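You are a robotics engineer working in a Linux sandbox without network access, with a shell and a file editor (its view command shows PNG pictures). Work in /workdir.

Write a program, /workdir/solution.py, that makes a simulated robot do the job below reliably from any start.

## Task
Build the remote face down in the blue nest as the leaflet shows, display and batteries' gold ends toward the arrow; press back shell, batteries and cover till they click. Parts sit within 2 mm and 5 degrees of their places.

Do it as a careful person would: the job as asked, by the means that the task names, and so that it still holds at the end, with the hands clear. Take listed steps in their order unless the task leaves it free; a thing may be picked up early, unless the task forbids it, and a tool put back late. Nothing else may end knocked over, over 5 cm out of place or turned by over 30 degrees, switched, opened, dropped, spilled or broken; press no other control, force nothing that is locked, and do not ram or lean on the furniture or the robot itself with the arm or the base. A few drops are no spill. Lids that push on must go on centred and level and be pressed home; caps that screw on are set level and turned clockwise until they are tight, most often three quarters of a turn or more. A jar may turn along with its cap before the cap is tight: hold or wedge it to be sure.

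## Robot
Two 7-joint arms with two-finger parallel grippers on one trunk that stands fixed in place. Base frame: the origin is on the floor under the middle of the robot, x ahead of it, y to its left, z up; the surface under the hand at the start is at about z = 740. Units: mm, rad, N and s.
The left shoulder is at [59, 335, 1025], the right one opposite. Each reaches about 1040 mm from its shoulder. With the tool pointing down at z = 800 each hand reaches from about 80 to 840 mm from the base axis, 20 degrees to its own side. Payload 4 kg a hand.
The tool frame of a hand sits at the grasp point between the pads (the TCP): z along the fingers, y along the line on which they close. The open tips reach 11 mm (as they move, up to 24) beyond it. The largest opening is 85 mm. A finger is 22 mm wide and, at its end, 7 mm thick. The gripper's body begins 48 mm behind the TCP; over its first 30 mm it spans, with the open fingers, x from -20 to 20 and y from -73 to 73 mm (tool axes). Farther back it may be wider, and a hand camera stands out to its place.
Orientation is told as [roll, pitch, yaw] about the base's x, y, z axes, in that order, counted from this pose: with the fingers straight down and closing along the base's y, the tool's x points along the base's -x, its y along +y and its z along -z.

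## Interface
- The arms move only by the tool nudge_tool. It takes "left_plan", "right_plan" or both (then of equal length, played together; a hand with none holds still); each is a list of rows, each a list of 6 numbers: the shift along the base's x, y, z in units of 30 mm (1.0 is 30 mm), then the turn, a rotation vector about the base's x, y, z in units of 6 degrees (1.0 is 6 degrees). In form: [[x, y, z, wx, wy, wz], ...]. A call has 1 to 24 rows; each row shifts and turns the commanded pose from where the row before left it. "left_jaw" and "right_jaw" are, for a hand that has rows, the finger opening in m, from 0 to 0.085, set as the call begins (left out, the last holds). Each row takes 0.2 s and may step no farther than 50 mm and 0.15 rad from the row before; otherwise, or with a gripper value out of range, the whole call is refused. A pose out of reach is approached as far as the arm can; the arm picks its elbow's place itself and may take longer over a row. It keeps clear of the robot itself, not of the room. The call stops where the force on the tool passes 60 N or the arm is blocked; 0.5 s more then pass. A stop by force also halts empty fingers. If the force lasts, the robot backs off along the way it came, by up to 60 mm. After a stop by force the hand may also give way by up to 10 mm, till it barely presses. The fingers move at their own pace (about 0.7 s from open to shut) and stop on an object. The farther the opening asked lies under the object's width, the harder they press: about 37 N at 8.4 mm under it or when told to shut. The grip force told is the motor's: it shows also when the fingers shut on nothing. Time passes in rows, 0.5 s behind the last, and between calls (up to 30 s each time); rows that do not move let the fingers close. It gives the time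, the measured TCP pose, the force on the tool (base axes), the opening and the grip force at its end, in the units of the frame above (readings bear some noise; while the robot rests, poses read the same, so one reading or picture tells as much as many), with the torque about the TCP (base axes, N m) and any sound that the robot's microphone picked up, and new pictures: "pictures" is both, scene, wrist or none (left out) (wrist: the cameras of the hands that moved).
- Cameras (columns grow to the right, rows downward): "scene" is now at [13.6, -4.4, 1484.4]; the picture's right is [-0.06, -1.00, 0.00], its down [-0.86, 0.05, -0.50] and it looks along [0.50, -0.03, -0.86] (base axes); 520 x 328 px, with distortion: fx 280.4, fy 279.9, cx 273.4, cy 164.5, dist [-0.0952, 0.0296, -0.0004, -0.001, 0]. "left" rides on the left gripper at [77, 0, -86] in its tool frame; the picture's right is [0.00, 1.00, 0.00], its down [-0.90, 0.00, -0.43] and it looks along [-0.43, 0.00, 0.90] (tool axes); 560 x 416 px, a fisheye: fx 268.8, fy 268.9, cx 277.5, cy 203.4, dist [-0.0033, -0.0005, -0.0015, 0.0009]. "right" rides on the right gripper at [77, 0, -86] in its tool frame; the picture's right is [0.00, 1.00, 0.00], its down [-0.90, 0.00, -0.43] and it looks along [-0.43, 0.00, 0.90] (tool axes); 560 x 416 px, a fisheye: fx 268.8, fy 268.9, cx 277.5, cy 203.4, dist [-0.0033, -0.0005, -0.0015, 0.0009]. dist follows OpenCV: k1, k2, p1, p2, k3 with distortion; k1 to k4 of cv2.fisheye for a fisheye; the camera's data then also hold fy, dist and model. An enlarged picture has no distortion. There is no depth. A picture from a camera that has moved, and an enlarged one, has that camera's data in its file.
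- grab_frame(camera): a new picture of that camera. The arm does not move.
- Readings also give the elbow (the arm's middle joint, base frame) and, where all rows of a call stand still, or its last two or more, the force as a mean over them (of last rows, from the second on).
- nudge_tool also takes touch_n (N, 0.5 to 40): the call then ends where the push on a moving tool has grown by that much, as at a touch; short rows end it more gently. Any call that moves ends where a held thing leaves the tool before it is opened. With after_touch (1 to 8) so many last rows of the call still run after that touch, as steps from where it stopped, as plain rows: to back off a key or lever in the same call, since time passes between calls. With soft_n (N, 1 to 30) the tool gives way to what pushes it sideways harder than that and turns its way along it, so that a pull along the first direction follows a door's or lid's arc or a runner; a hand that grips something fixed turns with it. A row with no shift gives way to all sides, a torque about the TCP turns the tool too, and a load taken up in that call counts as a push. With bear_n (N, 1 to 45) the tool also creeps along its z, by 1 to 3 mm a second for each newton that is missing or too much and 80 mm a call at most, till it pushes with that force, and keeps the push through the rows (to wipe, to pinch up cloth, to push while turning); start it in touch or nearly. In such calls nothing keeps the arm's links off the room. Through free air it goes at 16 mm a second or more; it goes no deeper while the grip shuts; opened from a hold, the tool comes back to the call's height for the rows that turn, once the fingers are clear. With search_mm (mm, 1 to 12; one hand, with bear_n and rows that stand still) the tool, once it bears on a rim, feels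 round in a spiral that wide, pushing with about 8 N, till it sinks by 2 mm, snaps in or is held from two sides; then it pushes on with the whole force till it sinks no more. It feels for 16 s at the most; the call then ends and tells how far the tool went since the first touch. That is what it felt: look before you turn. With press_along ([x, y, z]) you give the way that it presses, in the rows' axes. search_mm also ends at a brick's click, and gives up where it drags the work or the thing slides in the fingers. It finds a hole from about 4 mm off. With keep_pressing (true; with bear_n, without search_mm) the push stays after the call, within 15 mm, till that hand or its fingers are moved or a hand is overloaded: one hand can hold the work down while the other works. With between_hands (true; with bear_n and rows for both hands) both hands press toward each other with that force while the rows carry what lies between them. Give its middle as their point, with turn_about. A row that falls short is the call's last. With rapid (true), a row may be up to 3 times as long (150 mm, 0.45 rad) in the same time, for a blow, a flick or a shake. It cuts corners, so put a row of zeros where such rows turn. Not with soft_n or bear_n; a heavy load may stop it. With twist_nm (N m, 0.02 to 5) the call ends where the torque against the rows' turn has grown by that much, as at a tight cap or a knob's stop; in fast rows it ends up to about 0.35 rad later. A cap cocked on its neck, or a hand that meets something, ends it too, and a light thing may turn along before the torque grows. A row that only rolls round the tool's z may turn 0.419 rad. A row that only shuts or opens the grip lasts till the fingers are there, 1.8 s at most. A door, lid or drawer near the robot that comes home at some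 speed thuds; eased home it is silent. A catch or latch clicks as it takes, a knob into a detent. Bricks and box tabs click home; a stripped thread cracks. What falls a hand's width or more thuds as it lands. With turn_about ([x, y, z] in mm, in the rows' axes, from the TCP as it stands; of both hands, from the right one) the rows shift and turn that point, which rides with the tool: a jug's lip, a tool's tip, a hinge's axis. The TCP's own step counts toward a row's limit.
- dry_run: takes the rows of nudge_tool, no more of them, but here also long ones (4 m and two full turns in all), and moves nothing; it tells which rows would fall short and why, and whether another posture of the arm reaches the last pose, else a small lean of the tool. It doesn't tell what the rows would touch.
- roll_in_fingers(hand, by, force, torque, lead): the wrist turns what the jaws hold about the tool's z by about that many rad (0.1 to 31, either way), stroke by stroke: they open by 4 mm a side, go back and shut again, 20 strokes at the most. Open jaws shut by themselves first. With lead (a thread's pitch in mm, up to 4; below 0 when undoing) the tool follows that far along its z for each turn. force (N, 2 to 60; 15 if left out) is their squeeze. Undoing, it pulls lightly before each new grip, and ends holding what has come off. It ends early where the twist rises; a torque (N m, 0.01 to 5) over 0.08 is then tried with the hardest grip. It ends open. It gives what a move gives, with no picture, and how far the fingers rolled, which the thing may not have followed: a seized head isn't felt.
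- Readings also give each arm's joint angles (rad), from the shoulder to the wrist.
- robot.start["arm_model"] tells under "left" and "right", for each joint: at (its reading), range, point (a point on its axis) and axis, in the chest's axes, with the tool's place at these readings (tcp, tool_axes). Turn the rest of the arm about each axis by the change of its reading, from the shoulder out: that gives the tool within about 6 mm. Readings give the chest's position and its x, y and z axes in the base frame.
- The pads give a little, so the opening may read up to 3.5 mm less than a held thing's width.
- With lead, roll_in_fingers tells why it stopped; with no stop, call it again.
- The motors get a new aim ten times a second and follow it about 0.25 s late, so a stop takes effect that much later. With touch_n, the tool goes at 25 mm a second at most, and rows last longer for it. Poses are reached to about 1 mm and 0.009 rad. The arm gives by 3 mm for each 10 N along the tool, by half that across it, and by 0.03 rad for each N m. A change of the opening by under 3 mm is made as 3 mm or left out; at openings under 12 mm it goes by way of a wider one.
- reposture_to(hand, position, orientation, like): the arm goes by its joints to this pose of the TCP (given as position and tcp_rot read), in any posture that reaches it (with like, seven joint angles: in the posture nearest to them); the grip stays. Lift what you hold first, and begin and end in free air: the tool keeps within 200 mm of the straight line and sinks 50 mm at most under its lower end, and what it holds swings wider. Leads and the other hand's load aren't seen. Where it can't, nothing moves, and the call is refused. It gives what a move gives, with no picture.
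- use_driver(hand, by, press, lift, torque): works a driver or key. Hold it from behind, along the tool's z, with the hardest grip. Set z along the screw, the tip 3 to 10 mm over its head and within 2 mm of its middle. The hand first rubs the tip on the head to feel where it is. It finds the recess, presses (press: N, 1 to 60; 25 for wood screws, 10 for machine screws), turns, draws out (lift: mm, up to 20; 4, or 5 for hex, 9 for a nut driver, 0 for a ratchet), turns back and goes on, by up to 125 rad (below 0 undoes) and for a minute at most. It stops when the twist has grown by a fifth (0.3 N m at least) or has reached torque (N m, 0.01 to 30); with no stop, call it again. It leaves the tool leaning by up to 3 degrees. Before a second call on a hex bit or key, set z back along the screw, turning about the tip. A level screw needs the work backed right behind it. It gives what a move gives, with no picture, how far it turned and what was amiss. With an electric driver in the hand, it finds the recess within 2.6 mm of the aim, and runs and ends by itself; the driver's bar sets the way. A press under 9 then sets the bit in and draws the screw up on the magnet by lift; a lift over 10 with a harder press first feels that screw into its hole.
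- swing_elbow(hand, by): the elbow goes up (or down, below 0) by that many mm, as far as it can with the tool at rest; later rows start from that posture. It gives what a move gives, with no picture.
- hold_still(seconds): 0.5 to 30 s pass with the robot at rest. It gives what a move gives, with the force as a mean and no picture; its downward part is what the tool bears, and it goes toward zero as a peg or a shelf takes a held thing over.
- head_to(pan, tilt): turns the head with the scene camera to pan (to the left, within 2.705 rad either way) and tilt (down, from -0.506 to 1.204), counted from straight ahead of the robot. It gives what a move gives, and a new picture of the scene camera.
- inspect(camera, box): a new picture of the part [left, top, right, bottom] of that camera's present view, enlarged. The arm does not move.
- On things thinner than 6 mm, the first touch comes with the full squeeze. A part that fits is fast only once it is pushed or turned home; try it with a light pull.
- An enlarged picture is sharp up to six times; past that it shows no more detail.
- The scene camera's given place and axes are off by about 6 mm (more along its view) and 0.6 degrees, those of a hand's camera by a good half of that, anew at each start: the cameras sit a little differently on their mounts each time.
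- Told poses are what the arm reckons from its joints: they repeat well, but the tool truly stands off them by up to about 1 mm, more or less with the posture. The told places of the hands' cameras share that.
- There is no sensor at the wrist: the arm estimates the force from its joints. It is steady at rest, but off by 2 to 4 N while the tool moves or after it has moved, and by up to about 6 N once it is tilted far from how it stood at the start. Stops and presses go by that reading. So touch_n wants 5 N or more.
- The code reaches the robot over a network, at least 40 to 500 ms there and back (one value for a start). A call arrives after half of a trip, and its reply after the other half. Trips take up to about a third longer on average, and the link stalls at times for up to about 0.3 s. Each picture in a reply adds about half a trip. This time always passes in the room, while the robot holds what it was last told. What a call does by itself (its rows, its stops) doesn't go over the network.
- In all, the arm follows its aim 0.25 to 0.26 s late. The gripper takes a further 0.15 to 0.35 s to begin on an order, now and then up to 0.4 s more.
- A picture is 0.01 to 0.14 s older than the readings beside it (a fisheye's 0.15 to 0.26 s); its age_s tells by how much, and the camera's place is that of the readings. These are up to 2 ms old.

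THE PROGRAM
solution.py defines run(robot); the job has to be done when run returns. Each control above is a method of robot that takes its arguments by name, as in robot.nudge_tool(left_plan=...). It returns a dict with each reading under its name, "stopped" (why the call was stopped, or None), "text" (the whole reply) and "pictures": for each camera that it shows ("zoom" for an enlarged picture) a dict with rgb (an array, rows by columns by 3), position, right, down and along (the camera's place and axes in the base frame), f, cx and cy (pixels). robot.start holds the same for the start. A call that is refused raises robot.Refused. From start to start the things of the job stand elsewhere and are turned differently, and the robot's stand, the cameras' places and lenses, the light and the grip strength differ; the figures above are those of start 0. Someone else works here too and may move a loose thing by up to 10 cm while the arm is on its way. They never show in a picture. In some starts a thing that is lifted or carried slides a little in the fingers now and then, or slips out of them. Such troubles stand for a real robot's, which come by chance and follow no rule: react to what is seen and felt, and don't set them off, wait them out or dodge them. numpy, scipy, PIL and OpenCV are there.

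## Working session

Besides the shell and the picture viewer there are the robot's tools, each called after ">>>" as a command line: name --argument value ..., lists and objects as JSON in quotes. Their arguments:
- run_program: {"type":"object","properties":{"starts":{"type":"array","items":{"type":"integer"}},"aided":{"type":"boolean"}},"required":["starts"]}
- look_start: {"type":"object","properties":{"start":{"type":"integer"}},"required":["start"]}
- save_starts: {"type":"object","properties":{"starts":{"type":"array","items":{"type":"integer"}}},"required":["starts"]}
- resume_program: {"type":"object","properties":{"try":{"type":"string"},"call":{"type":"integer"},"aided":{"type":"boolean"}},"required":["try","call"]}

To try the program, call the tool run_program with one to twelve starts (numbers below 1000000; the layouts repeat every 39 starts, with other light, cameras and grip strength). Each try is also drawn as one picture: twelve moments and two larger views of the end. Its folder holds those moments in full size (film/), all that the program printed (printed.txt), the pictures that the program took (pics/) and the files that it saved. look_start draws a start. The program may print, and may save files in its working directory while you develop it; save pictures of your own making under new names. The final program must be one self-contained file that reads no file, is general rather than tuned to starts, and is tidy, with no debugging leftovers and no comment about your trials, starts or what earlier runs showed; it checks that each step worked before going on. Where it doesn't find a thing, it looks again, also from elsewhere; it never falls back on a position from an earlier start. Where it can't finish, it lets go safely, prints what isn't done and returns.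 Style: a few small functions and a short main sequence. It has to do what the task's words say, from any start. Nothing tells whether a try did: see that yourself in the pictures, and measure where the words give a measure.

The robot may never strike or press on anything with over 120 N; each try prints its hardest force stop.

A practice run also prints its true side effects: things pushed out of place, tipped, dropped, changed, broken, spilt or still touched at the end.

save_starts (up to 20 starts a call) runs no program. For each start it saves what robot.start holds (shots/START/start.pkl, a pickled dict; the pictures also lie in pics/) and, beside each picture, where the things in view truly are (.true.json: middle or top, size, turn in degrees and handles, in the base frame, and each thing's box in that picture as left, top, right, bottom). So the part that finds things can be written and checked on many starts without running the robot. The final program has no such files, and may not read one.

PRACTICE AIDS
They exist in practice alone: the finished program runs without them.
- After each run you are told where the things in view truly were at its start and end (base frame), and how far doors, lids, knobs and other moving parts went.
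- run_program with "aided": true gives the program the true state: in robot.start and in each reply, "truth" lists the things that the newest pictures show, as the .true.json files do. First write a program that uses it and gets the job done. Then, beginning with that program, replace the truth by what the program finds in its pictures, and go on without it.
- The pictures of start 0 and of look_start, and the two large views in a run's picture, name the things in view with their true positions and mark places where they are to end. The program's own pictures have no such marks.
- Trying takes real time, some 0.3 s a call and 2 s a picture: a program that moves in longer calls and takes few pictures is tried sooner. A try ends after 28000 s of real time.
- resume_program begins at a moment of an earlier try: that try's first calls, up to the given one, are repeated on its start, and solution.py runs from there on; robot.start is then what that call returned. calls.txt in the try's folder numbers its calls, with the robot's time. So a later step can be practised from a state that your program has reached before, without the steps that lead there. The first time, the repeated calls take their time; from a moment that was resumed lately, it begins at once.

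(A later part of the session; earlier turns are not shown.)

```bash
cd /workdir && grep -n -v "fit drift\|fit follow" runs/060_start156/dbg.txt | grep -v "fit check" | cut -c1-165 | sed -n 16,230p
```

```text
16:locate front shell 
18:      => front shell FRONT [  28.8  181.7   -0.  -148.2    0.8   -0.4] 
19:locate display 
21:      => display DISPLAY [ 50.3 214.4  -0.3  -0.5   0.9  -0.4] 
22:untangle front shell 
23:  set_aside front shell 
24:    pick front shell ('left', array([-0. , -0. , 21.4, -0. ,  0. ,  0. ]), 50.6, np.float64(-0.1))
25:      fit pick FRONT [22] q0.87 [  28.6  181.2    0.  -148.3    0.7   -0.4] d [ 0.5  0.4  0.1 -0.  -0.1 -0. ]
26:      mv l t148 [  28.4  181.    20.2 -148.4    0.8   -0.5] miss [-0.1  0.1 -0.5] F [1.4, 1.2, 0.6] w 56.5 0.1   
27:      mv l t150 [  28.6  180.9   21.8 -148.3    1.    -0.6] miss  F [1.2, 2.4, 2.8] w 50.5 18.3   
28:      mv l t163 [-235.2  -94.4    9.8    0.     0.4   -0.2] miss [0.2 0.2 3. ] F [-0.7, -0.3, 0.1] w 50.5 19.0 stopped in row 13 (left hand): the force on the too
29:      mv l t165 [-235.3  -94.5    9.8    0.1   -0.1   -0.2] miss  F [-0.3, -0.3, 0.4] w 55.5 0.1   
30:work_loose front shell 
31:  locate front shell 
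33:      => front shell FRONT [-235.8  -95.1  -11.7   -0.1   -0.3    0.6] 
35:      caught [-35.7 -16.6   0.1 148.2   1.4  -0.4] host [-235.8  -95.1  -11.7   -0.1   -0.3    0.6]
36:  brace front shell 
37:    set_aside front shell 
38:      pick front shell ('right', array([ 0. , -0. , 21.3, -0. ,  0. ,  0. ]), 50.6, np.float64(-0.0))
39:      fit pick FRONT [27] q0.85 [-236.2  -94.   -11.7    0.6   -0.2    0.6] d [-0.4  1.1 -0.   0.6  0.1 -0. ]
40:      mv r t189 [-236.4  -94.6    8.     0.5   -0.2    0.4] miss [-0.1 -0.4 -0.9] F [-0.9, -1.3, 1.7] w 57.2 0.0   
41:      mv r t191 [-236.4  -94.4    9.7    0.7   -0.1    0.4] miss  F [-0.6, -1.9, 4.6] w 50.8 19.2   
42:      mv r t198 [-110.9  -73.4    9.4    1.2    0.    -0.1] miss [ 0.2 -0.1  2. ] F [-0.9, -0.3, 4.2] w 50.8 18.4   
43:      mv r t200 [-110.9  -73.3    7.6    1.2    0.    -0.1] miss  F [-0.7, 0.4, 1.3] w 55.5 0.2   
44:work_loose front shell 
45:  locate front shell 
47:      => front shell FRONT [-111.   -73.6  -11.2    1.1    0.2   -1.2] 
49:      caught [-35.8 -16.2  -0.  148.1  -1.9  -2.3] host [-111.   -73.6  -11.2    1.1    0.2   -1.2]
50:  push_out front shell 
51:      mv r t220 [-151.4  -66.5   16.3  -88.8   20.8   -0.2] miss [0.1 0.2 3.7] F [-1.0, -0.8, 1.4] w 20.0 0.0 stopped in row 6 (right hand): the force on the tool
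52:      mv r t221 [-151.2  -66.3   16.   -88.7   20.8   -0.1] miss [0.2 0.2 5.7] F [-3.6, -2.7, 11.1] w 20.0 1.1   
53:      mv r t225 [-150.9  -74.8   15.8  -87.5   22.9    0.5] miss [-0.1 19.7  5.5] F [4.1, 29.2, 2.3] w 20.5 2.2   
54:      mv r t229 [-151.8  -75.6   16.   -86.8   23.5    0.7] miss [-1.2 27.4  6.7] F [4.9, 38.5, 1.3] w 20.8 1.9   
55:      mv r t250 [-154.5  -77.    16.5  -86.8   23.6    0.5] miss [-3.9 27.6  8.2] F [0.3, 38.5, 6.1] w 20.8 2.4   
56:      mv r t272 [-156.8  -78.4   16.1  -86.7   23.6    0.2] miss [-6.2 27.7  8.8] F [-2.6, 38.0, 7.7] w 20.8 3.0   
57:      mv r t293 [-158.   -79.6   16.2  -86.7   23.5    0.1] miss [-7.5 27.7  9.3] F [-5.9, 36.9, 10.6] w 21.2 1.9   
58:      mv r t314 [-158.4  -80.4   16.   -86.8   23.5    0. ] miss [-7.9 27.8  8.6] F [-5.2, 37.4, 8.8] w 21.2 2.7   
59:      mv r t336 [-159.4  -81.5   16.   -86.8   23.5   -0.1] miss [-8.9 27.7  8.6] F [-6.6, 37.1, 9.5] w 21.2 2.8   
60:      mv r t357 [-159.7  -82.5   16.4  -86.8   23.5   -0.1] miss [-9.2 27.7  8.9] F [-6.7, 36.8, 9.5] w 21.2 3.2   
61:      mv r t379 [-160.   -83.7   16.3  -86.8   23.5   -0.3] miss [-9.6 27.7  8.5] F [-7.8, 36.5, 10.1] w 21.5 3.1   
62:      mv r t400 [-159.7  -84.7   16.2  -86.9   23.5   -0.3] miss [-9.3 27.7  8.2] F [-6.4, 37.0, 9.7] w 21.5 3.4   
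63:      mv r t421 [-159.6  -85.9   16.4  -87.1   23.7   -0.4] miss [-9.2 27.7  8.1] F [-6.8, 37.0, 9.8] w 22.0 19.5   
64:      mv r t443 [-160.2  -87.2   16.5  -87.1   23.7   -0.5] miss [-9.8 27.7  7.8] F [-7.2, 37.3, 8.3] w 22.0 19.3   
65:      mv r t464 [-160.   -87.8   18.   -87.2   23.7   -0.5] miss [-9.7 27.7  8.2] F [-7.9, 35.5, 10.6] w 21.5 18.2   
66:      mv r t486 [-148.3 -111.7   18.9  -88.5   21.4    0.3] miss [ 2.3 -3.2  7.1] F [-2.3, 0.0, 3.2] w 19.5 0.0 stopped in row 1 (right hand): the held thing left
67:      mv r t488 [-147.8 -110.6   18.1  -88.9   20.6    0.2] miss [ 2.8 -2.1  6.3] F [-2.4, -5.3, 13.4] w 20.5 1.4   
68:      mv r t490 [-150.8 -108.3   36.1  -88.7   20.9   -0.1] miss [-0.2  0.2 -0.7] F [-0.4, 0.1, 1.0] w 19.5 0.0   
69:work_loose front shell 
70:  locate front shell 
75:      => front shell FRONT [-120.8  -75.9  -11.1    5.     0.1   -1.8] 
80:      caught [-37.2 -25.7  -0.2 148.6   0.7  -3.6] host [-120.8  -75.9  -11.1    5.     0.1   -1.8]
81:  brace front shell 
82:    set_aside front shell 
83:      pick front shell ('right', array([  2.1,   0. ,  22.5,  -0. , -12. ,   0. ]), 50.6, np.float64(0.5))
84:      fit pick FRONT [36] q0.93 [-121.2  -75.5  -11.2    4.9    0.1   -1.8] d [-0.3  0.4 -0.  -0.1 -0.  -0. ]
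85:      mv r t517 [-119.   -74.4   10.4    5.4  -11.9   -1.8] miss [ 0.1  0.3 -0.2] F [-1.4, -0.3, 0.4] w 56.5 0.1   
86:      mv r t519 [-118.9  -74.6   12.     5.4  -11.9   -1.7] miss  F [0.0, 0.8, 3.0] w 50.8 18.8   
87:      mv r t525 [-106.4  -73.1   16.4    0.7  -12.1    0. ] miss [0.7 0.3 7.2] F [-1.0, 0.2, 2.8] w 50.8 19.4 stopped in row 12 (right hand): the force on the too
88:      mv r t527 [-107.7  -73.    17.5    1.2  -12.1    0. ] miss  F [-1.1, 0.0, 1.2] w 55.5 0.2   
89:work_loose front shell 
90:  locate front shell 
92:      => front shell FRONT [-108.9  -73.2  -11.5    0.3   -0.1   -1.7] 
94:      caught [-36.7 -25.8  -0.2 148.6   1.9  -2.1] host [-108.9  -73.2  -11.5    0.3   -0.1   -1.7]
95:  push_out front shell 
96:      mv r t547 [-151.9  -71.5   17.   -89.6   20.2   -0. ] miss [ 0.6 -0.2  4.7] F [-0.1, -0.5, 2.3] w 11.2 0.4 stopped in row 6 (right hand): the force on the t
97:      mv r t548 [-151.6  -71.3   16.6  -89.6   20.3    0.2] miss [0.3 0.2 5.6] F [-3.5, -2.5, 11.6] w 11.2 0.6   
98:      mv r t553 [-152.2  -80.    16.4  -88.4   22.     0.9] miss [-0.5 19.5  5.4] F [1.0, 25.2, 4.6] w 11.2 0.8   
99:      mv r t556 [-152.8  -81.5   16.9  -87.9   22.8    1.1] miss [-1.2 26.6  6.9] F [0.6, 35.3, 4.3] w 11.5 2.1   
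100:      mv r t579 [-150.7 -100.2   18.6  -88.7   21.     0.9] miss [ 1.  10.7  9.1] F [0.3, 12.7, 14.0] w 9.2 0.1   
101:      mv r t602 [-148.8 -125.8   17.9  -89.5   21.3    1. ] miss [2.7 2.5 6.7] F [0.4, 2.8, 10.9] w 9.2 0.2   
102:      mv r t624 [-148.8 -126.    16.9  -89.8   19.9    0.8] miss [ 2.8 -1.9  5.7] F [-1.8, -4.8, 11.2] w 10.8 0.2   
103:      mv r t626 [-149.2 -125.2   17.   -89.6   20.1    0.8] miss [ 2.4 -1.1  5.8] F [-1.8, -4.0, 11.5] w 10.8 0.4   
104:      mv r t628 [-151.9 -124.    36.1  -89.6   20.1    0.3] miss [-0.3  0.1 -0.1] F [-2.0, -0.4, 0.5] w 10.5 0.0   
105:work_loose front shell 
106:  locate front shell 
108:      => front shell FRONT [-113.5  -74.8  -11.2    3.6   -0.3   -3.4] 
110:      caught [-37.3 -26.8  -0.9 148.6  -2.7  -2.5] host [-113.5  -74.8  -11.2    3.6   -0.3   -3.4]
111:  brace front shell 
112:    set_aside front shell 
113:      pick front shell ('right', array([  0.7,  -1.2,  21.7,  -1.4, -22. ,   3.6]), 50.6, np.float64(4.8))
114:      fit pick FRONT [45] q0.90 [-113.7  -74.8  -11.2    3.5   -0.2   -3.4] d [-0.2  0.1 -0.  -0.1  0.   0. ]
115:      mv r t648 [-113.7  -74.2   10.     3.2  -22.3   -0. ] miss [-0.6  0.5  0.2] F [-2.4, 1.3, 1.8] w 56.8 0.1   
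116:      mv r t650 [-112.8  -74.1   11.6    3.4  -22.3    0. ] miss  F [-2.9, 0.0, 5.9] w 50.5 19.3   
117:      mv r t656 [-108.5  -75.2   13.3   -0.8  -22.     3.8] miss [-0.2  0.7  4.6] F [-1.9, 0.9, 2.0] w 50.5 19.5 stopped in row 13 (right hand): the force on the
118:      mv r t658 [-108.5  -75.2   13.4   -0.8  -22.     3.8] miss  F [-2.0, 0.7, 2.1] w 56.0 0.1   
119:work_loose front shell 
120:  locate front shell 
122:      => front shell FRONT [-109.6  -74.3  -11.4    0.8   -0.2   -1.4] 
124:      caught [-37.1 -26.6  -0.2 148.9   1.   -1.7] host [-109.6  -74.3  -11.4    0.8   -0.2   -1.4]
125:  push_out front shell 
126:      mv r t678 [-153.2  -73.9   17.1  -89.1   20.7    0.1] miss [ 0.6 -0.1  4.8] F [-1.0, -0.7, 5.3] w 10.5 0.1 stopped in row 6 (right hand): the force on the 
127:      mv r t679 [-152.9  -73.8   16.7  -89.    20.7    0.2] miss [0.3 0.1 5.6] F [-3.3, -2.3, 14.7] w 10.8 0.5   
128:      mv r t683 [-153.2  -81.1   16.5  -88.1   22.5    1.1] miss [-0.5 20.8  5.4] F [3.4, 28.7, 3.1] w 11.2 1.9   
129:      mv r t686 [-153.6  -82.1   16.7  -87.6   23.1    1.3] miss [-1.  27.2  6.6] F [3.8, 36.5, 2.9] w 11.2 1.9   
130:      mv r t710 [-149.8 -124.7   18.3  -89.2   21.5    1. ] miss [2.6 2.1 6.7] F [-0.5, 0.6, 11.3] w 10.5 0.1   
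131:      mv r t732 [-150.8 -123.4   17.9  -89.5   20.2    0.7] miss [ 1.7 -1.6  4.9] F [-1.2, -5.3, 10.5] w 10.5 0.1   
132:      mv r t733 [-150.5 -122.8   17.9  -89.5   20.3    0.7] miss [ 2.  -1.   4.9] F [-0.8, -3.0, 10.5] w 10.5 0.1   
133:      mv r t735 [-152.5 -121.6   38.   -89.4   20.4    0.4] miss [0.  0.2 0. ] F [-1.5, 0.6, 1.5] w 10.5 0.1   
134:work_loose front shell 
135:  locate front shell 
141:      => front shell FRONT [-118.9  -74.6  -11.3    4.2   -0.2   -2.9] 
143:      caught [-36.9 -28.3  -0.9 150.2  -2.4  -3. ] host [-118.9  -74.6  -11.3    4.2   -0.2   -2.9]
144:  push_out front shell 
145:      mv r t753 [-162.7  -77.8   17.   -85.9   19.4    0.1] miss [0.3 0.2 4.4] F [-0.7, -0.7, 2.5] w 10.8 0.5 stopped in row 6 (right hand): the force on the too
146:      mv r t754 [-162.2  -77.3   16.5  -85.7   19.     0.3] miss [0.5 0.5 5.5] F [-1.0, -1.7, 15.5] w 10.8 0.5   
147:      mv r t759 [-162.7  -84.9   16.9  -84.4   21.1    0.9] miss [-2.1 20.8  5.9] F [-0.3, 28.0, 4.6] w 11.5 1.6   
148:      mv r t762 [-163.3  -86.    16.9  -83.9   21.8    1.1] miss [-3.3 27.2  6.9] F [-0.5, 36.9, 4.1] w 12.0 3.1   
149:      mv r t784 [-166.1  -88.3   17.   -83.9   21.8    0.7] miss [-6.3 27.4  8. ] F [-4.8, 35.8, 7.4] w 12.0 2.4   
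150:      mv r t807 [-161.5 -104.5   19.2  -83.9   21.8    1.2] miss [-2.7 26.2  7.4] F [1.2, 36.8, 7.6] w 10.8 0.1   
151:      mv r t829 [-157.3 -128.4   17.9  -85.9   18.8    0.7] miss [ 1.8 -2.   4.6] F [-0.3, -2.1, 11.3] w 10.8 0.1   
152:      mv r t830 [-157.1 -127.9   17.8  -85.7   18.9    0.7] miss [ 2.  -1.5  4.5] F [-0.5, -1.2, 11.3] w 10.8 0.1   
153:      mv r t832 [-159.5 -126.6   38.5  -85.7   19.1    0.2] miss [-0.4 -0.2  0.2] F [-0.5, 1.0, 0.2] w 10.8 0.0   
154:work_loose front shell 
155:  locate front shell 
160:      => front shell FRONT [-128.7  -76.3  -11.4    5.4    0.1   -1.4] 
162:      caught [-37.2 -31.1   0.1 151.5   1.2  -4.6] host [-128.7  -76.3  -11.4    5.4    0.1   -1.4]
163:  brace front shell 
164:    set_aside front shell 
165:      pick front shell ('right', array([  2.1,   0. ,  22.5,   0. , -12. ,   0. ]), 50.6, np.float64(0.5))
166:      fit pick FRONT [58] q0.95 [-128.7  -76.1  -11.3    5.3    0.    -1.4] d [-0.   0.2  0.1 -0.1 -0.1 -0. ]
167:      mv r t856 [-126.3  -75.3   10.6    5.6  -11.9   -1.4] miss [0.3 0.  0.1] F [-0.7, -0.9, 1.1] w 56.5 0.1   
168:      mv r t858 [-126.2  -75.9   11.3    5.6  -12.    -1.4] miss  F [-1.3, -0.2, 2.6] w 50.5 19.7   
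169:      mv r t864 [-106.4  -73.    16.2    0.9  -12.4    0.1] miss [0.2 0.4 7.6] F [-2.2, 0.3, 1.8] w 50.5 19.3 stopped in row 13 (right hand): the force on the to
170:      mv r t866 [-106.6  -74.1   17.1    0.5  -11.5   -0.2] miss  F [-1.3, 0.2, 0.6] w 56.0 0.1   
171:work_loose front shell 
172:  locate front shell 
174:      => front shell FRONT [-108.8  -74.7   -9.3    0.4   -1.8   -1.3] 
176:      caught [-37.  -30.9  -0.7 151.9   1.7  -2.3] host [-108.8  -74.7   -9.3    0.4   -1.8   -1.3]
177:  brace front shell 
178:    set_aside front shell 
179:      pick front shell ('right', array([  0.7,  -0. ,  24. ,  -0. , -22. ,   0. ]), 50.6, np.float64(22.0))
180:      fit pick FRONT [63] q0.94 [-108.5  -74.2   -9.2    0.3   -1.8   -1.3] d [ 0.3  0.4  0.  -0.  -0.  -0. ]
181:      mv r t883 [-108.6  -73.7   13.9    0.8  -23.7   -1.7] miss [-0.1  0.  -0.2] F [-1.1, 3.0, 1.1] w 56.5 0.3   
182:      mv r t885 [-107.9  -73.4   14.4    1.2  -23.7   -1.5] miss  F [-3.1, 3.8, 2.9] w 50.5 19.2   
183:      mv r t892 [-107.1  -73.    14.8    0.9  -22.     0.3] miss [0.8 0.3 5.2] F [-1.7, 1.1, 2.0] w 50.5 18.8 stopped in row 13 (right hand): the force on the to
184:      mv r t894 [-108.6  -74.    15.1    1.2  -22.    -0.2] miss  F [-0.6, 0.2, 0.3] w 55.5 0.0   
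185:work_loose front shell 
186:  locate front shell 
188:      => front shell FRONT [-109.6  -74.2  -11.     1.2   -0.2   -2.8] 
190:      caught [-37.1 -31.1  -1.  152.1  -4.5  -3.4] host [-109.6  -74.2  -11.     1.2   -0.2   -2.8]
191:  push_out front shell 
192:      mv r t914 [-154.2  -78.4   17.4  -88.8   18.9    0.2] miss [ 0.2 -0.   4.5] F [-1.6, 1.6, 1.5] w 11.2 0.0 stopped in row 6 (right hand): the force on the t
193:      mv r t915 [-153.4  -77.7   17.1  -88.7   19.     0.4] miss [0.8 0.7 5.7] F [-1.5, 1.0, 5.6] w 11.2 0.5   
194:      mv r t920 [-154.   -85.6   16.6  -87.3   21.2    0.9] miss [-0.5 20.8  5.2] F [1.7, 27.9, 5.5] w 11.5 1.2   
195:      mv r t923 [-154.5  -86.7   16.7  -86.8   21.9    1. ] miss [-1.1 27.1  6.3] F [1.7, 37.3, 4.5] w 11.5 0.7   
196:      mv r t944 [-157.6  -89.2   18.5  -86.8   21.8    0.8] miss [-4.3 27.3  9. ] F [-2.6, 34.4, 9.5] w 11.5 1.9   
197:      mv r t967 [-154.9 -100.2   19.4  -87.6   21.8    0.8] miss [-1.7 27.1  7.9] F [-1.3, 36.3, 6.7] w 10.5 0.1   
198:      mv r t989 [-157.6 -101.5   20.   -87.7   21.9    0.5] miss [-4.5 27.7  7.9] F [-3.6, 37.7, 8.3] w 10.8 0.1   
199:      mv r t1011 [-150.3 -127.8   19.6  -88.6   19.     0.7] miss [ 2.9 -1.7  5.2] F [0.3, -4.5, 12.1] w 11.2 0.4   
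200:      mv r t1012 [-150.3 -126.8   19.6  -88.7   19.1    0.7] miss [ 2.9 -0.7  5.2] F [-0.3, -4.0, 12.1] w 11.2 0.2   
201:      mv r t1014 [-152.7 -125.9   39.3  -88.7   19.2    0.1] miss [ 0.5  0.2 -0.1] F [-2.6, 1.1, -0.9] w 11.2 0.2   
202:work_loose front shell 
203:  locate front shell 
208:      => front shell FRONT [-114.8 -102.    -8.4    8.2   -1.9   -0.6] 
210:      caught [-37.5 -32.9  -0.8 154.1   0.4  -3.8] host [-114.8 -102.    -8.4    8.2   -1.9   -0.6]
211:  brace front shell 
212:    set_aside front shell 
213:      pick front shell ('right', array([  2.1,   0. ,  22.5,  -0. , -12. ,  -0. ]), 50.6, np.float64(0.5))
214:      fit pick FRONT [72] q0.97 [-115.3 -102.1   -8.4    8.1   -1.9   -0.6] d [-0.6  0.  -0.  -0.  -0.  -0. ]
215:      mv r t1038 [-114.2 -102.    12.8    8.6  -13.8   -0.4] miss [-0.2 -0.3 -0.6] F [-1.6, 0.9, 1.5] w 57.2 0.1   
216:      mv r t1040 [-114.1 -101.8   13.2    8.6  -13.9   -0.5] miss  F [-1.6, 0.9, 2.0] w 50.8 18.6   
217:      mv r t1042 [-106.7  -73.    34.3    0.9  -12.4   -0.1] miss [-0.2  0.4  1.7] F [-1.4, 1.3, 0.2] w 46.8 0.2 stopped in row 6 (right hand): the held thing le
218:Setback: the right arm did not get through: stopped in row 6 (right hand): the held thing left the tool; the commanded pose is now the measured one
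219:work_loose front shell 
220:  locate front shell 
225:      => front shell FRONT [-106.   -85.3   -9.1    7.6   -1.8   -2.1] 
227:      caught [-36.8 -32.5  -1.4 154.2   0.4  -3.9] host [-106.   -85.3   -9.1    7.6   -1.8   -2.1]
228:  brace front shell 
229:    set_aside front shell 
230:      pick front shell ('right', array([  2.1,   0. ,  22.5, 180. ,  12. ,   0. ]), 50.6, np.float64(0.5))
231:      fit pick FRONT [77] q0.97 [-105.9  -84.9   -9.1    7.7   -1.8   -2.1] d [ 0.1  0.4  0.   0.1 -0.   0. ]
232:      mv r t1066 [-104.5  -83.4   11.8 -171.6   13.8    2.3] miss [ 0.1  0.5 -0.3] F [-1.5, 0.5, 2.1] w 56.5 0.1   
233:      mv r t1068 [-104.5  -83.5   12.1 -171.7   14.     1.8] miss  F [-1.8, 1.1, 1.9] w 50.5 19.4   
234:      mv r t1074 [-107.2  -73.4   16.3 -179.3   12.3   -0.3] miss [-0.2  0.1  9.2] F [-2.5, -0.7, 1.8] w 50.5 19.5 stopped in row 11 (right hand): the force on t
235:      mv r t1076 [-107.   -73.2   16.9 -178.8   11.8   -0.3] miss  F [-1.0, -0.5, 0.9] w 56.0 0.1   
236:work_loose front shell 
237:  locate front shell 
239:      => front shell FRONT [-109.4  -73.3  -11.3    1.2    0.1   -1.6] 
241:      caught [-36.9 -33.1  -0.3 154.3  -2.2  -2.3] host [-109.4  -73.3  -11.3    1.2    0.1   -1.6]
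242:  push_out front shell 
243:      mv r t1096 [-153.8  -80.2   17.3  -88.9   20.4    0. ] miss [0.7 0.3 4.5] F [-1.6, 0.9, 5.2] w 12.8 0.0   
244:      mv r t1097 [-153.4  -80.    17.   -88.8   20.4    0.1] miss [ 1.1  0.5 10.2] F [-4.4, 0.2, 13.5] w 13.2 1.6   
245:      mv r t1102 [-152.8  -88.5   16.6  -87.5   22.4    0.9] miss [ 1.  20.   9.8] F [0.1, 26.7, 10.8] w 12.8 0.6   
246:      mv r t1106 [-154.   -95.3   19.4  -87.1   22.4    1.2] miss [-0.3 21.3 11.9] F [-4.6, 12.4, 25.2] w 0.0 11.9   
247:      mv r t1128 [-151.2 -111.7   17.8  -88.8   20.2    0.2] miss [ 2.7 -1.9  7.3] F [-2.6, -4.4, 14.5] w 9.2 0.0   
248:      mv r t1129 [-151.4 -111.3   17.8  -88.8   20.2    0.3] miss [ 2.5 -1.5  7.3] F [-1.6, -3.7, 13.8] w 9.2 0.0   
249:      mv r t1131 [-154.1 -109.9   35.6  -88.7   20.2   -0.1] miss [-0.2 -0.1  0.1] F [-2.2, -0.5, 0.5] w 12.5 0.1   
250:work_loose front shell 
251:  locate front shell 
253:      => front shell FRONT [-110.6  -74.5  -10.9    4.    -0.3   -3.3] 
255:      caught [-36.7 -33.5  -1.8 155.1   0.5  -5. ] host [-110.6  -74.5  -10.9    4.    -0.3   -3.3]
256:  brace front shell 
257:    set_aside front shell 
258:      pick front shell ('left', array([ -2.7,  -1.1,  21.2, 177.9,  31.9,  -3.9]), 50.6, np.float64(4.0))
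259:      fit pick FRONT [86] q0.94 [-110.   -76.6  -10.8    3.5   -0.3   -3.3] d [ 0.5 -2.1 -0.1 -0.5  0.  -0. ]
260:      mv l t1159 [-112.7  -77.2   10.4 -176.3   32.2   -0.1] miss [ 0.1 -0.5  1.4] F [0.0, -0.9, 0.8] w 56.5 1.2   
261:      mv l t1160 [-112.6  -76.8   12.  -176.2   32.4    0.1] miss  F [-2.0, 0.4, 3.6] w 50.5 19.2   
262:      mv l t1167 [-108.   -76.1   13.   179.    32.    -3.4] miss [-0.3 -0.4  4.3] F [1.3, -1.0, -0.1] w 50.5 19.2 stopped in row 13 (left hand): the force on th
263:      mv l t1169 [-107.9  -75.7   13.2  178.8   32.    -3.8] miss  F [1.1, -0.7, -0.5] w 56.0 0.0   
264:work_loose front shell 
265:  locate front shell 
267:      => front shell FRONT [-105.8  -73.8  -11.4    0.2   -0.3   -2.3] 
269:      caught [-37.  -33.6  -1.8 155.3  -0.8  -4.7] host [-105.8  -73.8  -11.4    0.2   -0.3   -2.3]
270:  push_out front shell 
271:      mv r t1195 [-150.8  -80.3   17.6  -89.5   19.7    0.4] miss [0.6 0.3 5. ] F [-1.3, 0.3, 1.7] w 12.8 0.4 stopped in row 6 (right hand): the force on the too
272:      mv r t1196 [-150.7  -80.3   17.3  -89.5   19.7    0.5] miss [0.1 0.  5.7] F [-3.7, -1.1, 10.7] w 13.2 0.0   
273:      mv r t1200 [-151.3  -88.6   17.1  -88.2   21.7    1.1] miss [-0.7 19.7  5.5] F [2.1, 26.6, 4.5] w 13.2 1.4   
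274:      mv r t1204 [-151.8  -89.6   17.4  -88.    22.3    1. ] miss [-1.2 27.1  6.8] F [2.5, 37.5, 3.7] w 13.2 1.1   
275:      mv r t1225 [-154.8  -91.8   17.9  -87.9   22.3    0.9] miss [-4.1 27.6  8.3] F [-1.5, 35.9, 9.5] w 13.2 1.0   
276:      mv r t1248 [-153.8 -100.2   19.9  -88.9   22.3    0.6] miss [-3.2 27.4  7.8] F [-1.7, 38.7, 6.9] w 12.8 0.1   
277:      mv r t1269 [-155.7 -101.3   20.8  -89.1   22.3    0.3] miss [-5.1 27.9  8.7] F [-4.7, 39.5, 9.5] w 13.2 0.5   
278:      mv r t1291 [-156.8 -101.9   20.5  -89.1   22.2    0.2] miss [-6.2 28.   8.1] F [-7.1, 37.3, 10.7] w 13.2 1.4   
279:      mv r t1312 [-156.8 -102.    20.7  -89.    22.3    0.2] miss [-6.2 28.   8. ] F [-6.8, 38.3, 10.3] w 13.2 1.1   
280:      mv r t1334 [-148.2 -128.7   20.4  -89.9   19.3    0.6] miss [ 2.4 -2.3  5.4] F [0.3, -2.4, 10.8] w 13.2 0.9   
281:      mv r t1335 [-148.6 -128.    20.3  -89.9   19.4    0.6] miss [ 2.  -1.6  5.2] F [0.3, -1.7, 11.1] w 13.2 0.4   
```

```bash
cd /workdir && grep -n -v "fit drift\|fit follow" runs/060_start156/dbg.txt | grep -v "fit check" | cut -c1-165 | sed -n '231,330p'; cat dev/resume.py; cat dev/e_16.py; grep -n " 5[23][0-9]\.[0-9] s\| 49[0-9]\.[0-9] s" runs/060_start156/calls.txt
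```

```text
282:      mv r t1337 [-151.3 -126.8   40.   -89.9   19.5    0.1] miss [-0.7 -0.4 -0. ] F [-1.3, -0.6, -1.0] w 12.8 0.1   
283:work_loose front shell 
284:  locate front shell 
289:      => front shell FRONT [-111.5 -103.2   -7.5    7.4   -1.7   -2.5] 
291:      caught [-37.5 -36.2  -2.6 154.9  -1.3  -3.5] host [-111.5 -103.2   -7.5    7.4   -1.7   -2.5]
292:  brace front shell 
293:    set_aside front shell 
294:      pick front shell ('right', array([ -2.1,   0. ,  22.5, 180. , -12. ,   0. ]), 50.6, np.float64(0.4))
295:      fit pick FRONT [95] q0.94 [-110.5 -103.4   -7.5    7.5   -1.8   -2.5] d [ 1.  -0.4 -0.1  0.1 -0.1 -0. ]
296:      mv r t1357 [-113.1 -102.5   13.2 -172.8  -10.2    2.3] miss [ 0.3  0.3 -0.2] F [0.8, -0.5, 0.3] w 56.5 0.1   
297:      mv r t1359 [-113.5 -102.6   14.3 -173.3  -10.     2.4] miss  F [-1.7, 0.0, 2.0] w 50.5 19.3   
298:      mv r t1366 [-110.2  -73.3   13.9 -179.6  -12.     0.1] miss [0.4 0.1 5.9] F [-0.7, -0.9, 2.5] w 50.5 19.2 stopped in row 13 (right hand): the force on the 
299:      mv r t1368 [-111.1  -73.4   15.  -179.6  -12.     0. ] miss  F [0.2, -1.8, 1.0] w 55.5 0.1   
300:work_loose front shell 
301:  locate front shell 
303:      => front shell FRONT [-110.9  -73.5  -10.9    1.     0.    -2.3] 
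305:      caught [-37.8 -36.   -1.1 155.   -1.2  -3.5] host [-110.9  -73.5  -10.9    1.     0.    -2.3]
306:  push_out front shell 
307:      mv r t1388 [-156.9  -83.1   17.9  -88.9   19.5    0. ] miss [0.2 0.2 4.4] F [-0.1, -0.2, 2.0] w 12.8 0.0 stopped in row 6 (right hand): the force on the to
308:      mv r t1389 [-156.9  -83.1   17.5  -88.9   19.5    0.1] miss [0.  0.  5.6] F [-2.8, -2.2, 11.8] w 12.8 0.1   
309:      mv r t1394 [-156.7  -92.    17.2  -87.9   21.8    0.7] miss [-0.3 19.1  5.3] F [3.0, 26.3, 2.1] w 12.8 1.1   
310:      mv r t1397 [-157.7  -93.    17.3  -87.3   22.6    0.9] miss [-1.4 27.1  6.4] F [3.8, 37.9, 1.3] w 13.2 1.7   
311:      mv r t1419 [-158.9 -100.9   19.9  -88.1   22.5    0.5] miss [-2.8 27.6  9.6] F [-1.8, 38.1, 10.0] w 12.8 0.1   
312:      mv r t1441 [-161.7 -102.2   20.   -88.3   22.6    0.2] miss [-5.6 27.7  8.9] F [-3.7, 39.1, 8.9] w 12.8 1.1   
313:      mv r t1462 [-163.9 -103.    20.2  -88.4   22.6   -0.2] miss [-7.8 27.8  8. ] F [-7.4, 38.3, 9.5] w 13.5 2.3   
314:      mv r t1484 [-165.2 -103.5   20.2  -88.3   22.6   -0.3] miss [-9.2 27.7  9. ] F [-8.2, 37.9, 12.3] w 13.5 3.6   
315:      mv r t1505 [-165.8 -103.7   20.4  -88.3   22.6   -0.5] miss [-9.8 27.8  7.6] F [-9.4, 37.3, 12.4] w 13.5 4.1   
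316:      mv r t1527 [-166.  -103.8   20.6  -88.3   22.6   -0.5] miss [-10.   27.8   6.6] F [-8.5, 37.8, 9.4] w 13.5 4.5   
317:      mv r t1548 [-166.1 -104.5   20.3  -88.3   22.6   -0.5] miss [-10.1  27.7   7.3] F [-10.1, 38.4, 7.3] w 13.5 3.8   
318:      mv r t1570 [-166.  -104.5   20.3  -88.3   22.6   -0.4] miss [-10.   27.8   6.1] F [-11.2, 37.1, 8.6] w 13.5 3.6   
319:      mv r t1591 [-165.8 -104.4   20.2  -88.3   22.6   -0.3] miss [-9.8 27.8  7. ] F [-10.7, 37.8, 9.2] w 13.5 3.5   
320:      mv r t1612 [-165.4 -104.3   20.5  -88.3   22.6   -0.3] miss [-9.4 27.8  8.2] F [-9.5, 37.8, 8.3] w 13.5 3.6   
321:      mv r t1638 [-154.3 -101.3   20.6  -88.8   19.8    0.6] miss [ 2.3 -0.2  8.4] F [-1.3, 0.0, 7.4] w 13.5 0.5   
322:      mv r t1639 [-154.4 -102.    20.6  -88.9   19.8    0.5] miss [ 2.2 -0.9  8.4] F [0.4, -2.4, 4.8] w 13.5 0.1   
323:      mv r t1641 [-156.6 -101.8   37.4  -88.8   19.8    0.1] miss [ 0.  -0.7  0.2] F [-1.0, -0.6, 0.2] w 13.2 0.0   
324:work_loose front shell 
325:  locate front shell 
330:      => front shell FRONT [-138.1  -79.9  -10.2    8.1    0.2   -2.7] 
335:locate front shell 
339:      => front shell FRONT [-172.4 -101.   -10.7   20.3   -0.1   -2. ] 
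340:locate display 
345:      => display DISPLAY [-208.9 -166.1    4.6 -179.7    1.6  -10.7] 
346:untangle front shell 
347:  set_aside front shell 
348:    pick front shell ('right', array([  0. ,   0. ,  21.3, 180. ,   0. ,   0. ]), 50.6, np.float64(-0.0))
349:      fit pick FRONT [108] q0.07 [-170.6 -100.4  -10.7   20.2   -0.1   -2. ] d [ 1.8 -0.1 -0.  -0.1 -0.   0. ]
350:Setback: the front shell has moved
351:work_loose front shell 
352:  locate front shell 
360:      => front shell FRONT [-242.1 -191.6  -10.5   26.1   -0.    -0.4] 
366:      caught [-60.1 -45.8  15.6 154.9   4.5 -13.5] host [-242.1 -191.6  -10.5   26.1   -0.    -0.4]
367:  brace front shell 
368:    set_aside front shell 
369:      pick front shell ('right', array([ 55. ,   0. ,  21.3, 180. ,   0. ,   0. ]), 50.6, np.float64(1.7))
370:      fit pick FRONT [117] q0.06 [-242.7 -189.4  -10.5   26.1   -0.    -0.4] d [ 0.3  2.2 -0.   0.  -0.   0. ]
371:Setback: the front shell has moved
372:work_loose front shell 
373:  locate front shell 
381:      => front shell FRONT [-315.4 -282.2   -6.1   27.4   -2.1   -7.7] 
386:      caught [-58.1 -44.2   5.7 147.7  -6.7  -7.2] host [-315.4 -282.2   -6.1   27.4   -2.1   -7.7]
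387:  brace front shell 
388:    set_aside front shell 
389:      pick front shell ('right', array([-14.1,  -0. ,  22.5, 180. , -12. ,   0. ]), 50.6, np.float64(3.1))
390:      fit pick FRONT [126] q0.07 [-314.5 -283.    -5.9   26.3   -2.3   -7.6] d [ 0.5 -1.2 -0.  -1.1 -0.   0. ]
391:Setback: the front shell has moved
392:work_loose front shell 
393:  locate front shell 
405:      => front shell FRONT [-383.6 -374.8   -9.2   14.3   -1.    -3.5] 
406:  locate display 
408:    survey  
409:    survey  
410:Setback: the display was not found
411:work_loose front shell 
412:  locate front shell 
417:    survey  
418:    survey  
423:Setback: the front shell was not found
424:work_loose front shell 
425:  locate front shell 
426:    survey  
427:    survey  
437:Setback: the front shell was not found
438:work_loose front shell 
439:  locate front shell 
440:    survey  
441:    survey  
447:Setback: the front shell was not found
448:work_loose front shell 
449:  locate front shell 
450:    survey  
451:    survey  
457:Setback: the front shell was not found
458:work_loose front shell 
459:  locate front shell 
460:    survey  
464:    survey  
471:Setback: the front shell was not found
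472:work_loose front shell 
473:  locate front shell 
474:    survey  
# appended after the debug build: RUN, SETUP(bench) must be defined before
import re
_init = Arm.__init__
def _init2(self, robot, name):
    start = robot.hold_still(seconds=0.5); start['pictures'] = robot.grab_frame(camera=name)['pictures']
    class R: pass
    R.start = start
    _init(self, R, name); self.robot = robot
Arm.__init__ = _init2
def take_stock(b, shift):
    B[0] = b
    st = pickle.load(open(f'/workdir/runs/{RUN}/state.pkl', 'rb')); txt = open(f'/workdir/runs/{RUN}/dbg.txt').read()
    b.nest = b.shell = st['nest']; b.leaflet = st['leaflet']
    for a, c in zip(b.arms, st['cal']): a.camera_error = c
    for p in b.parts:
        m = re.search(r'^    ' + p.name + r' (\w+) \[(.*?)\]', txt, re.M)
        if m: p.shape = globals()[m[1]]; p.pose = b.nest @ pose(*map(float, m[2].split()))
    print('nest', six(b.nest), 'leaflet', _rel(b.leaflet))
    SETUP(b)
RUN='052_start16'
def SETUP(b):
    st = pickle.load(open(f'/workdir/runs/{RUN}/state.pkl', 'rb'))
    for p,(n,T) in zip(b.parts,st['parts']): p.pose=T
    b.parts[0].done=True
128:128 494.2 s nudge_tool
129:129 494.3 s inspect
130:130 496.3 s nudge_tool
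131:131 496.4 s inspect
143:143 521.6 s nudge_tool
144:144 524.7 s nudge_tool
145:145 525.5 s nudge_tool
146:146 527.0 s nudge_tool
147:147 528.2 s nudge_tool
148:148 530.4 s nudge_tool
149:149 530.5 s inspect
150:150 532.5 s nudge_tool
151:151 532.6 s inspect
152:152 535.4 s nudge_tool
153:153 535.4 s inspect
154:154 537.5 s nudge_tool
155:155 537.6 s inspect
```

```bash
cd /workdir && ls && wc -l src/*.py && cat build.sh
```

```text
__pycache__
build.sh
crop.py
dev
lg.sh
mos.py
pics
refit.py
resid.py
runs
shots
show.py
solution.py
src
start0
truth.py
  259 src/1_shapes.py
  280 src/2_vision.py
  145 src/3_arm.py
  332 src/4_bench.py
  522 src/5_task.py
   97 src/9_debug.py
 1635 total
#!/bin/sh
# build.sh [debug]
cd /workdir && cat src/[1-5]_*.py > solution.py
[ "$1" = debug ] && cat src/9_debug.py >> solution.py
python -m py_compile solution.py && wc -l solution.py
```

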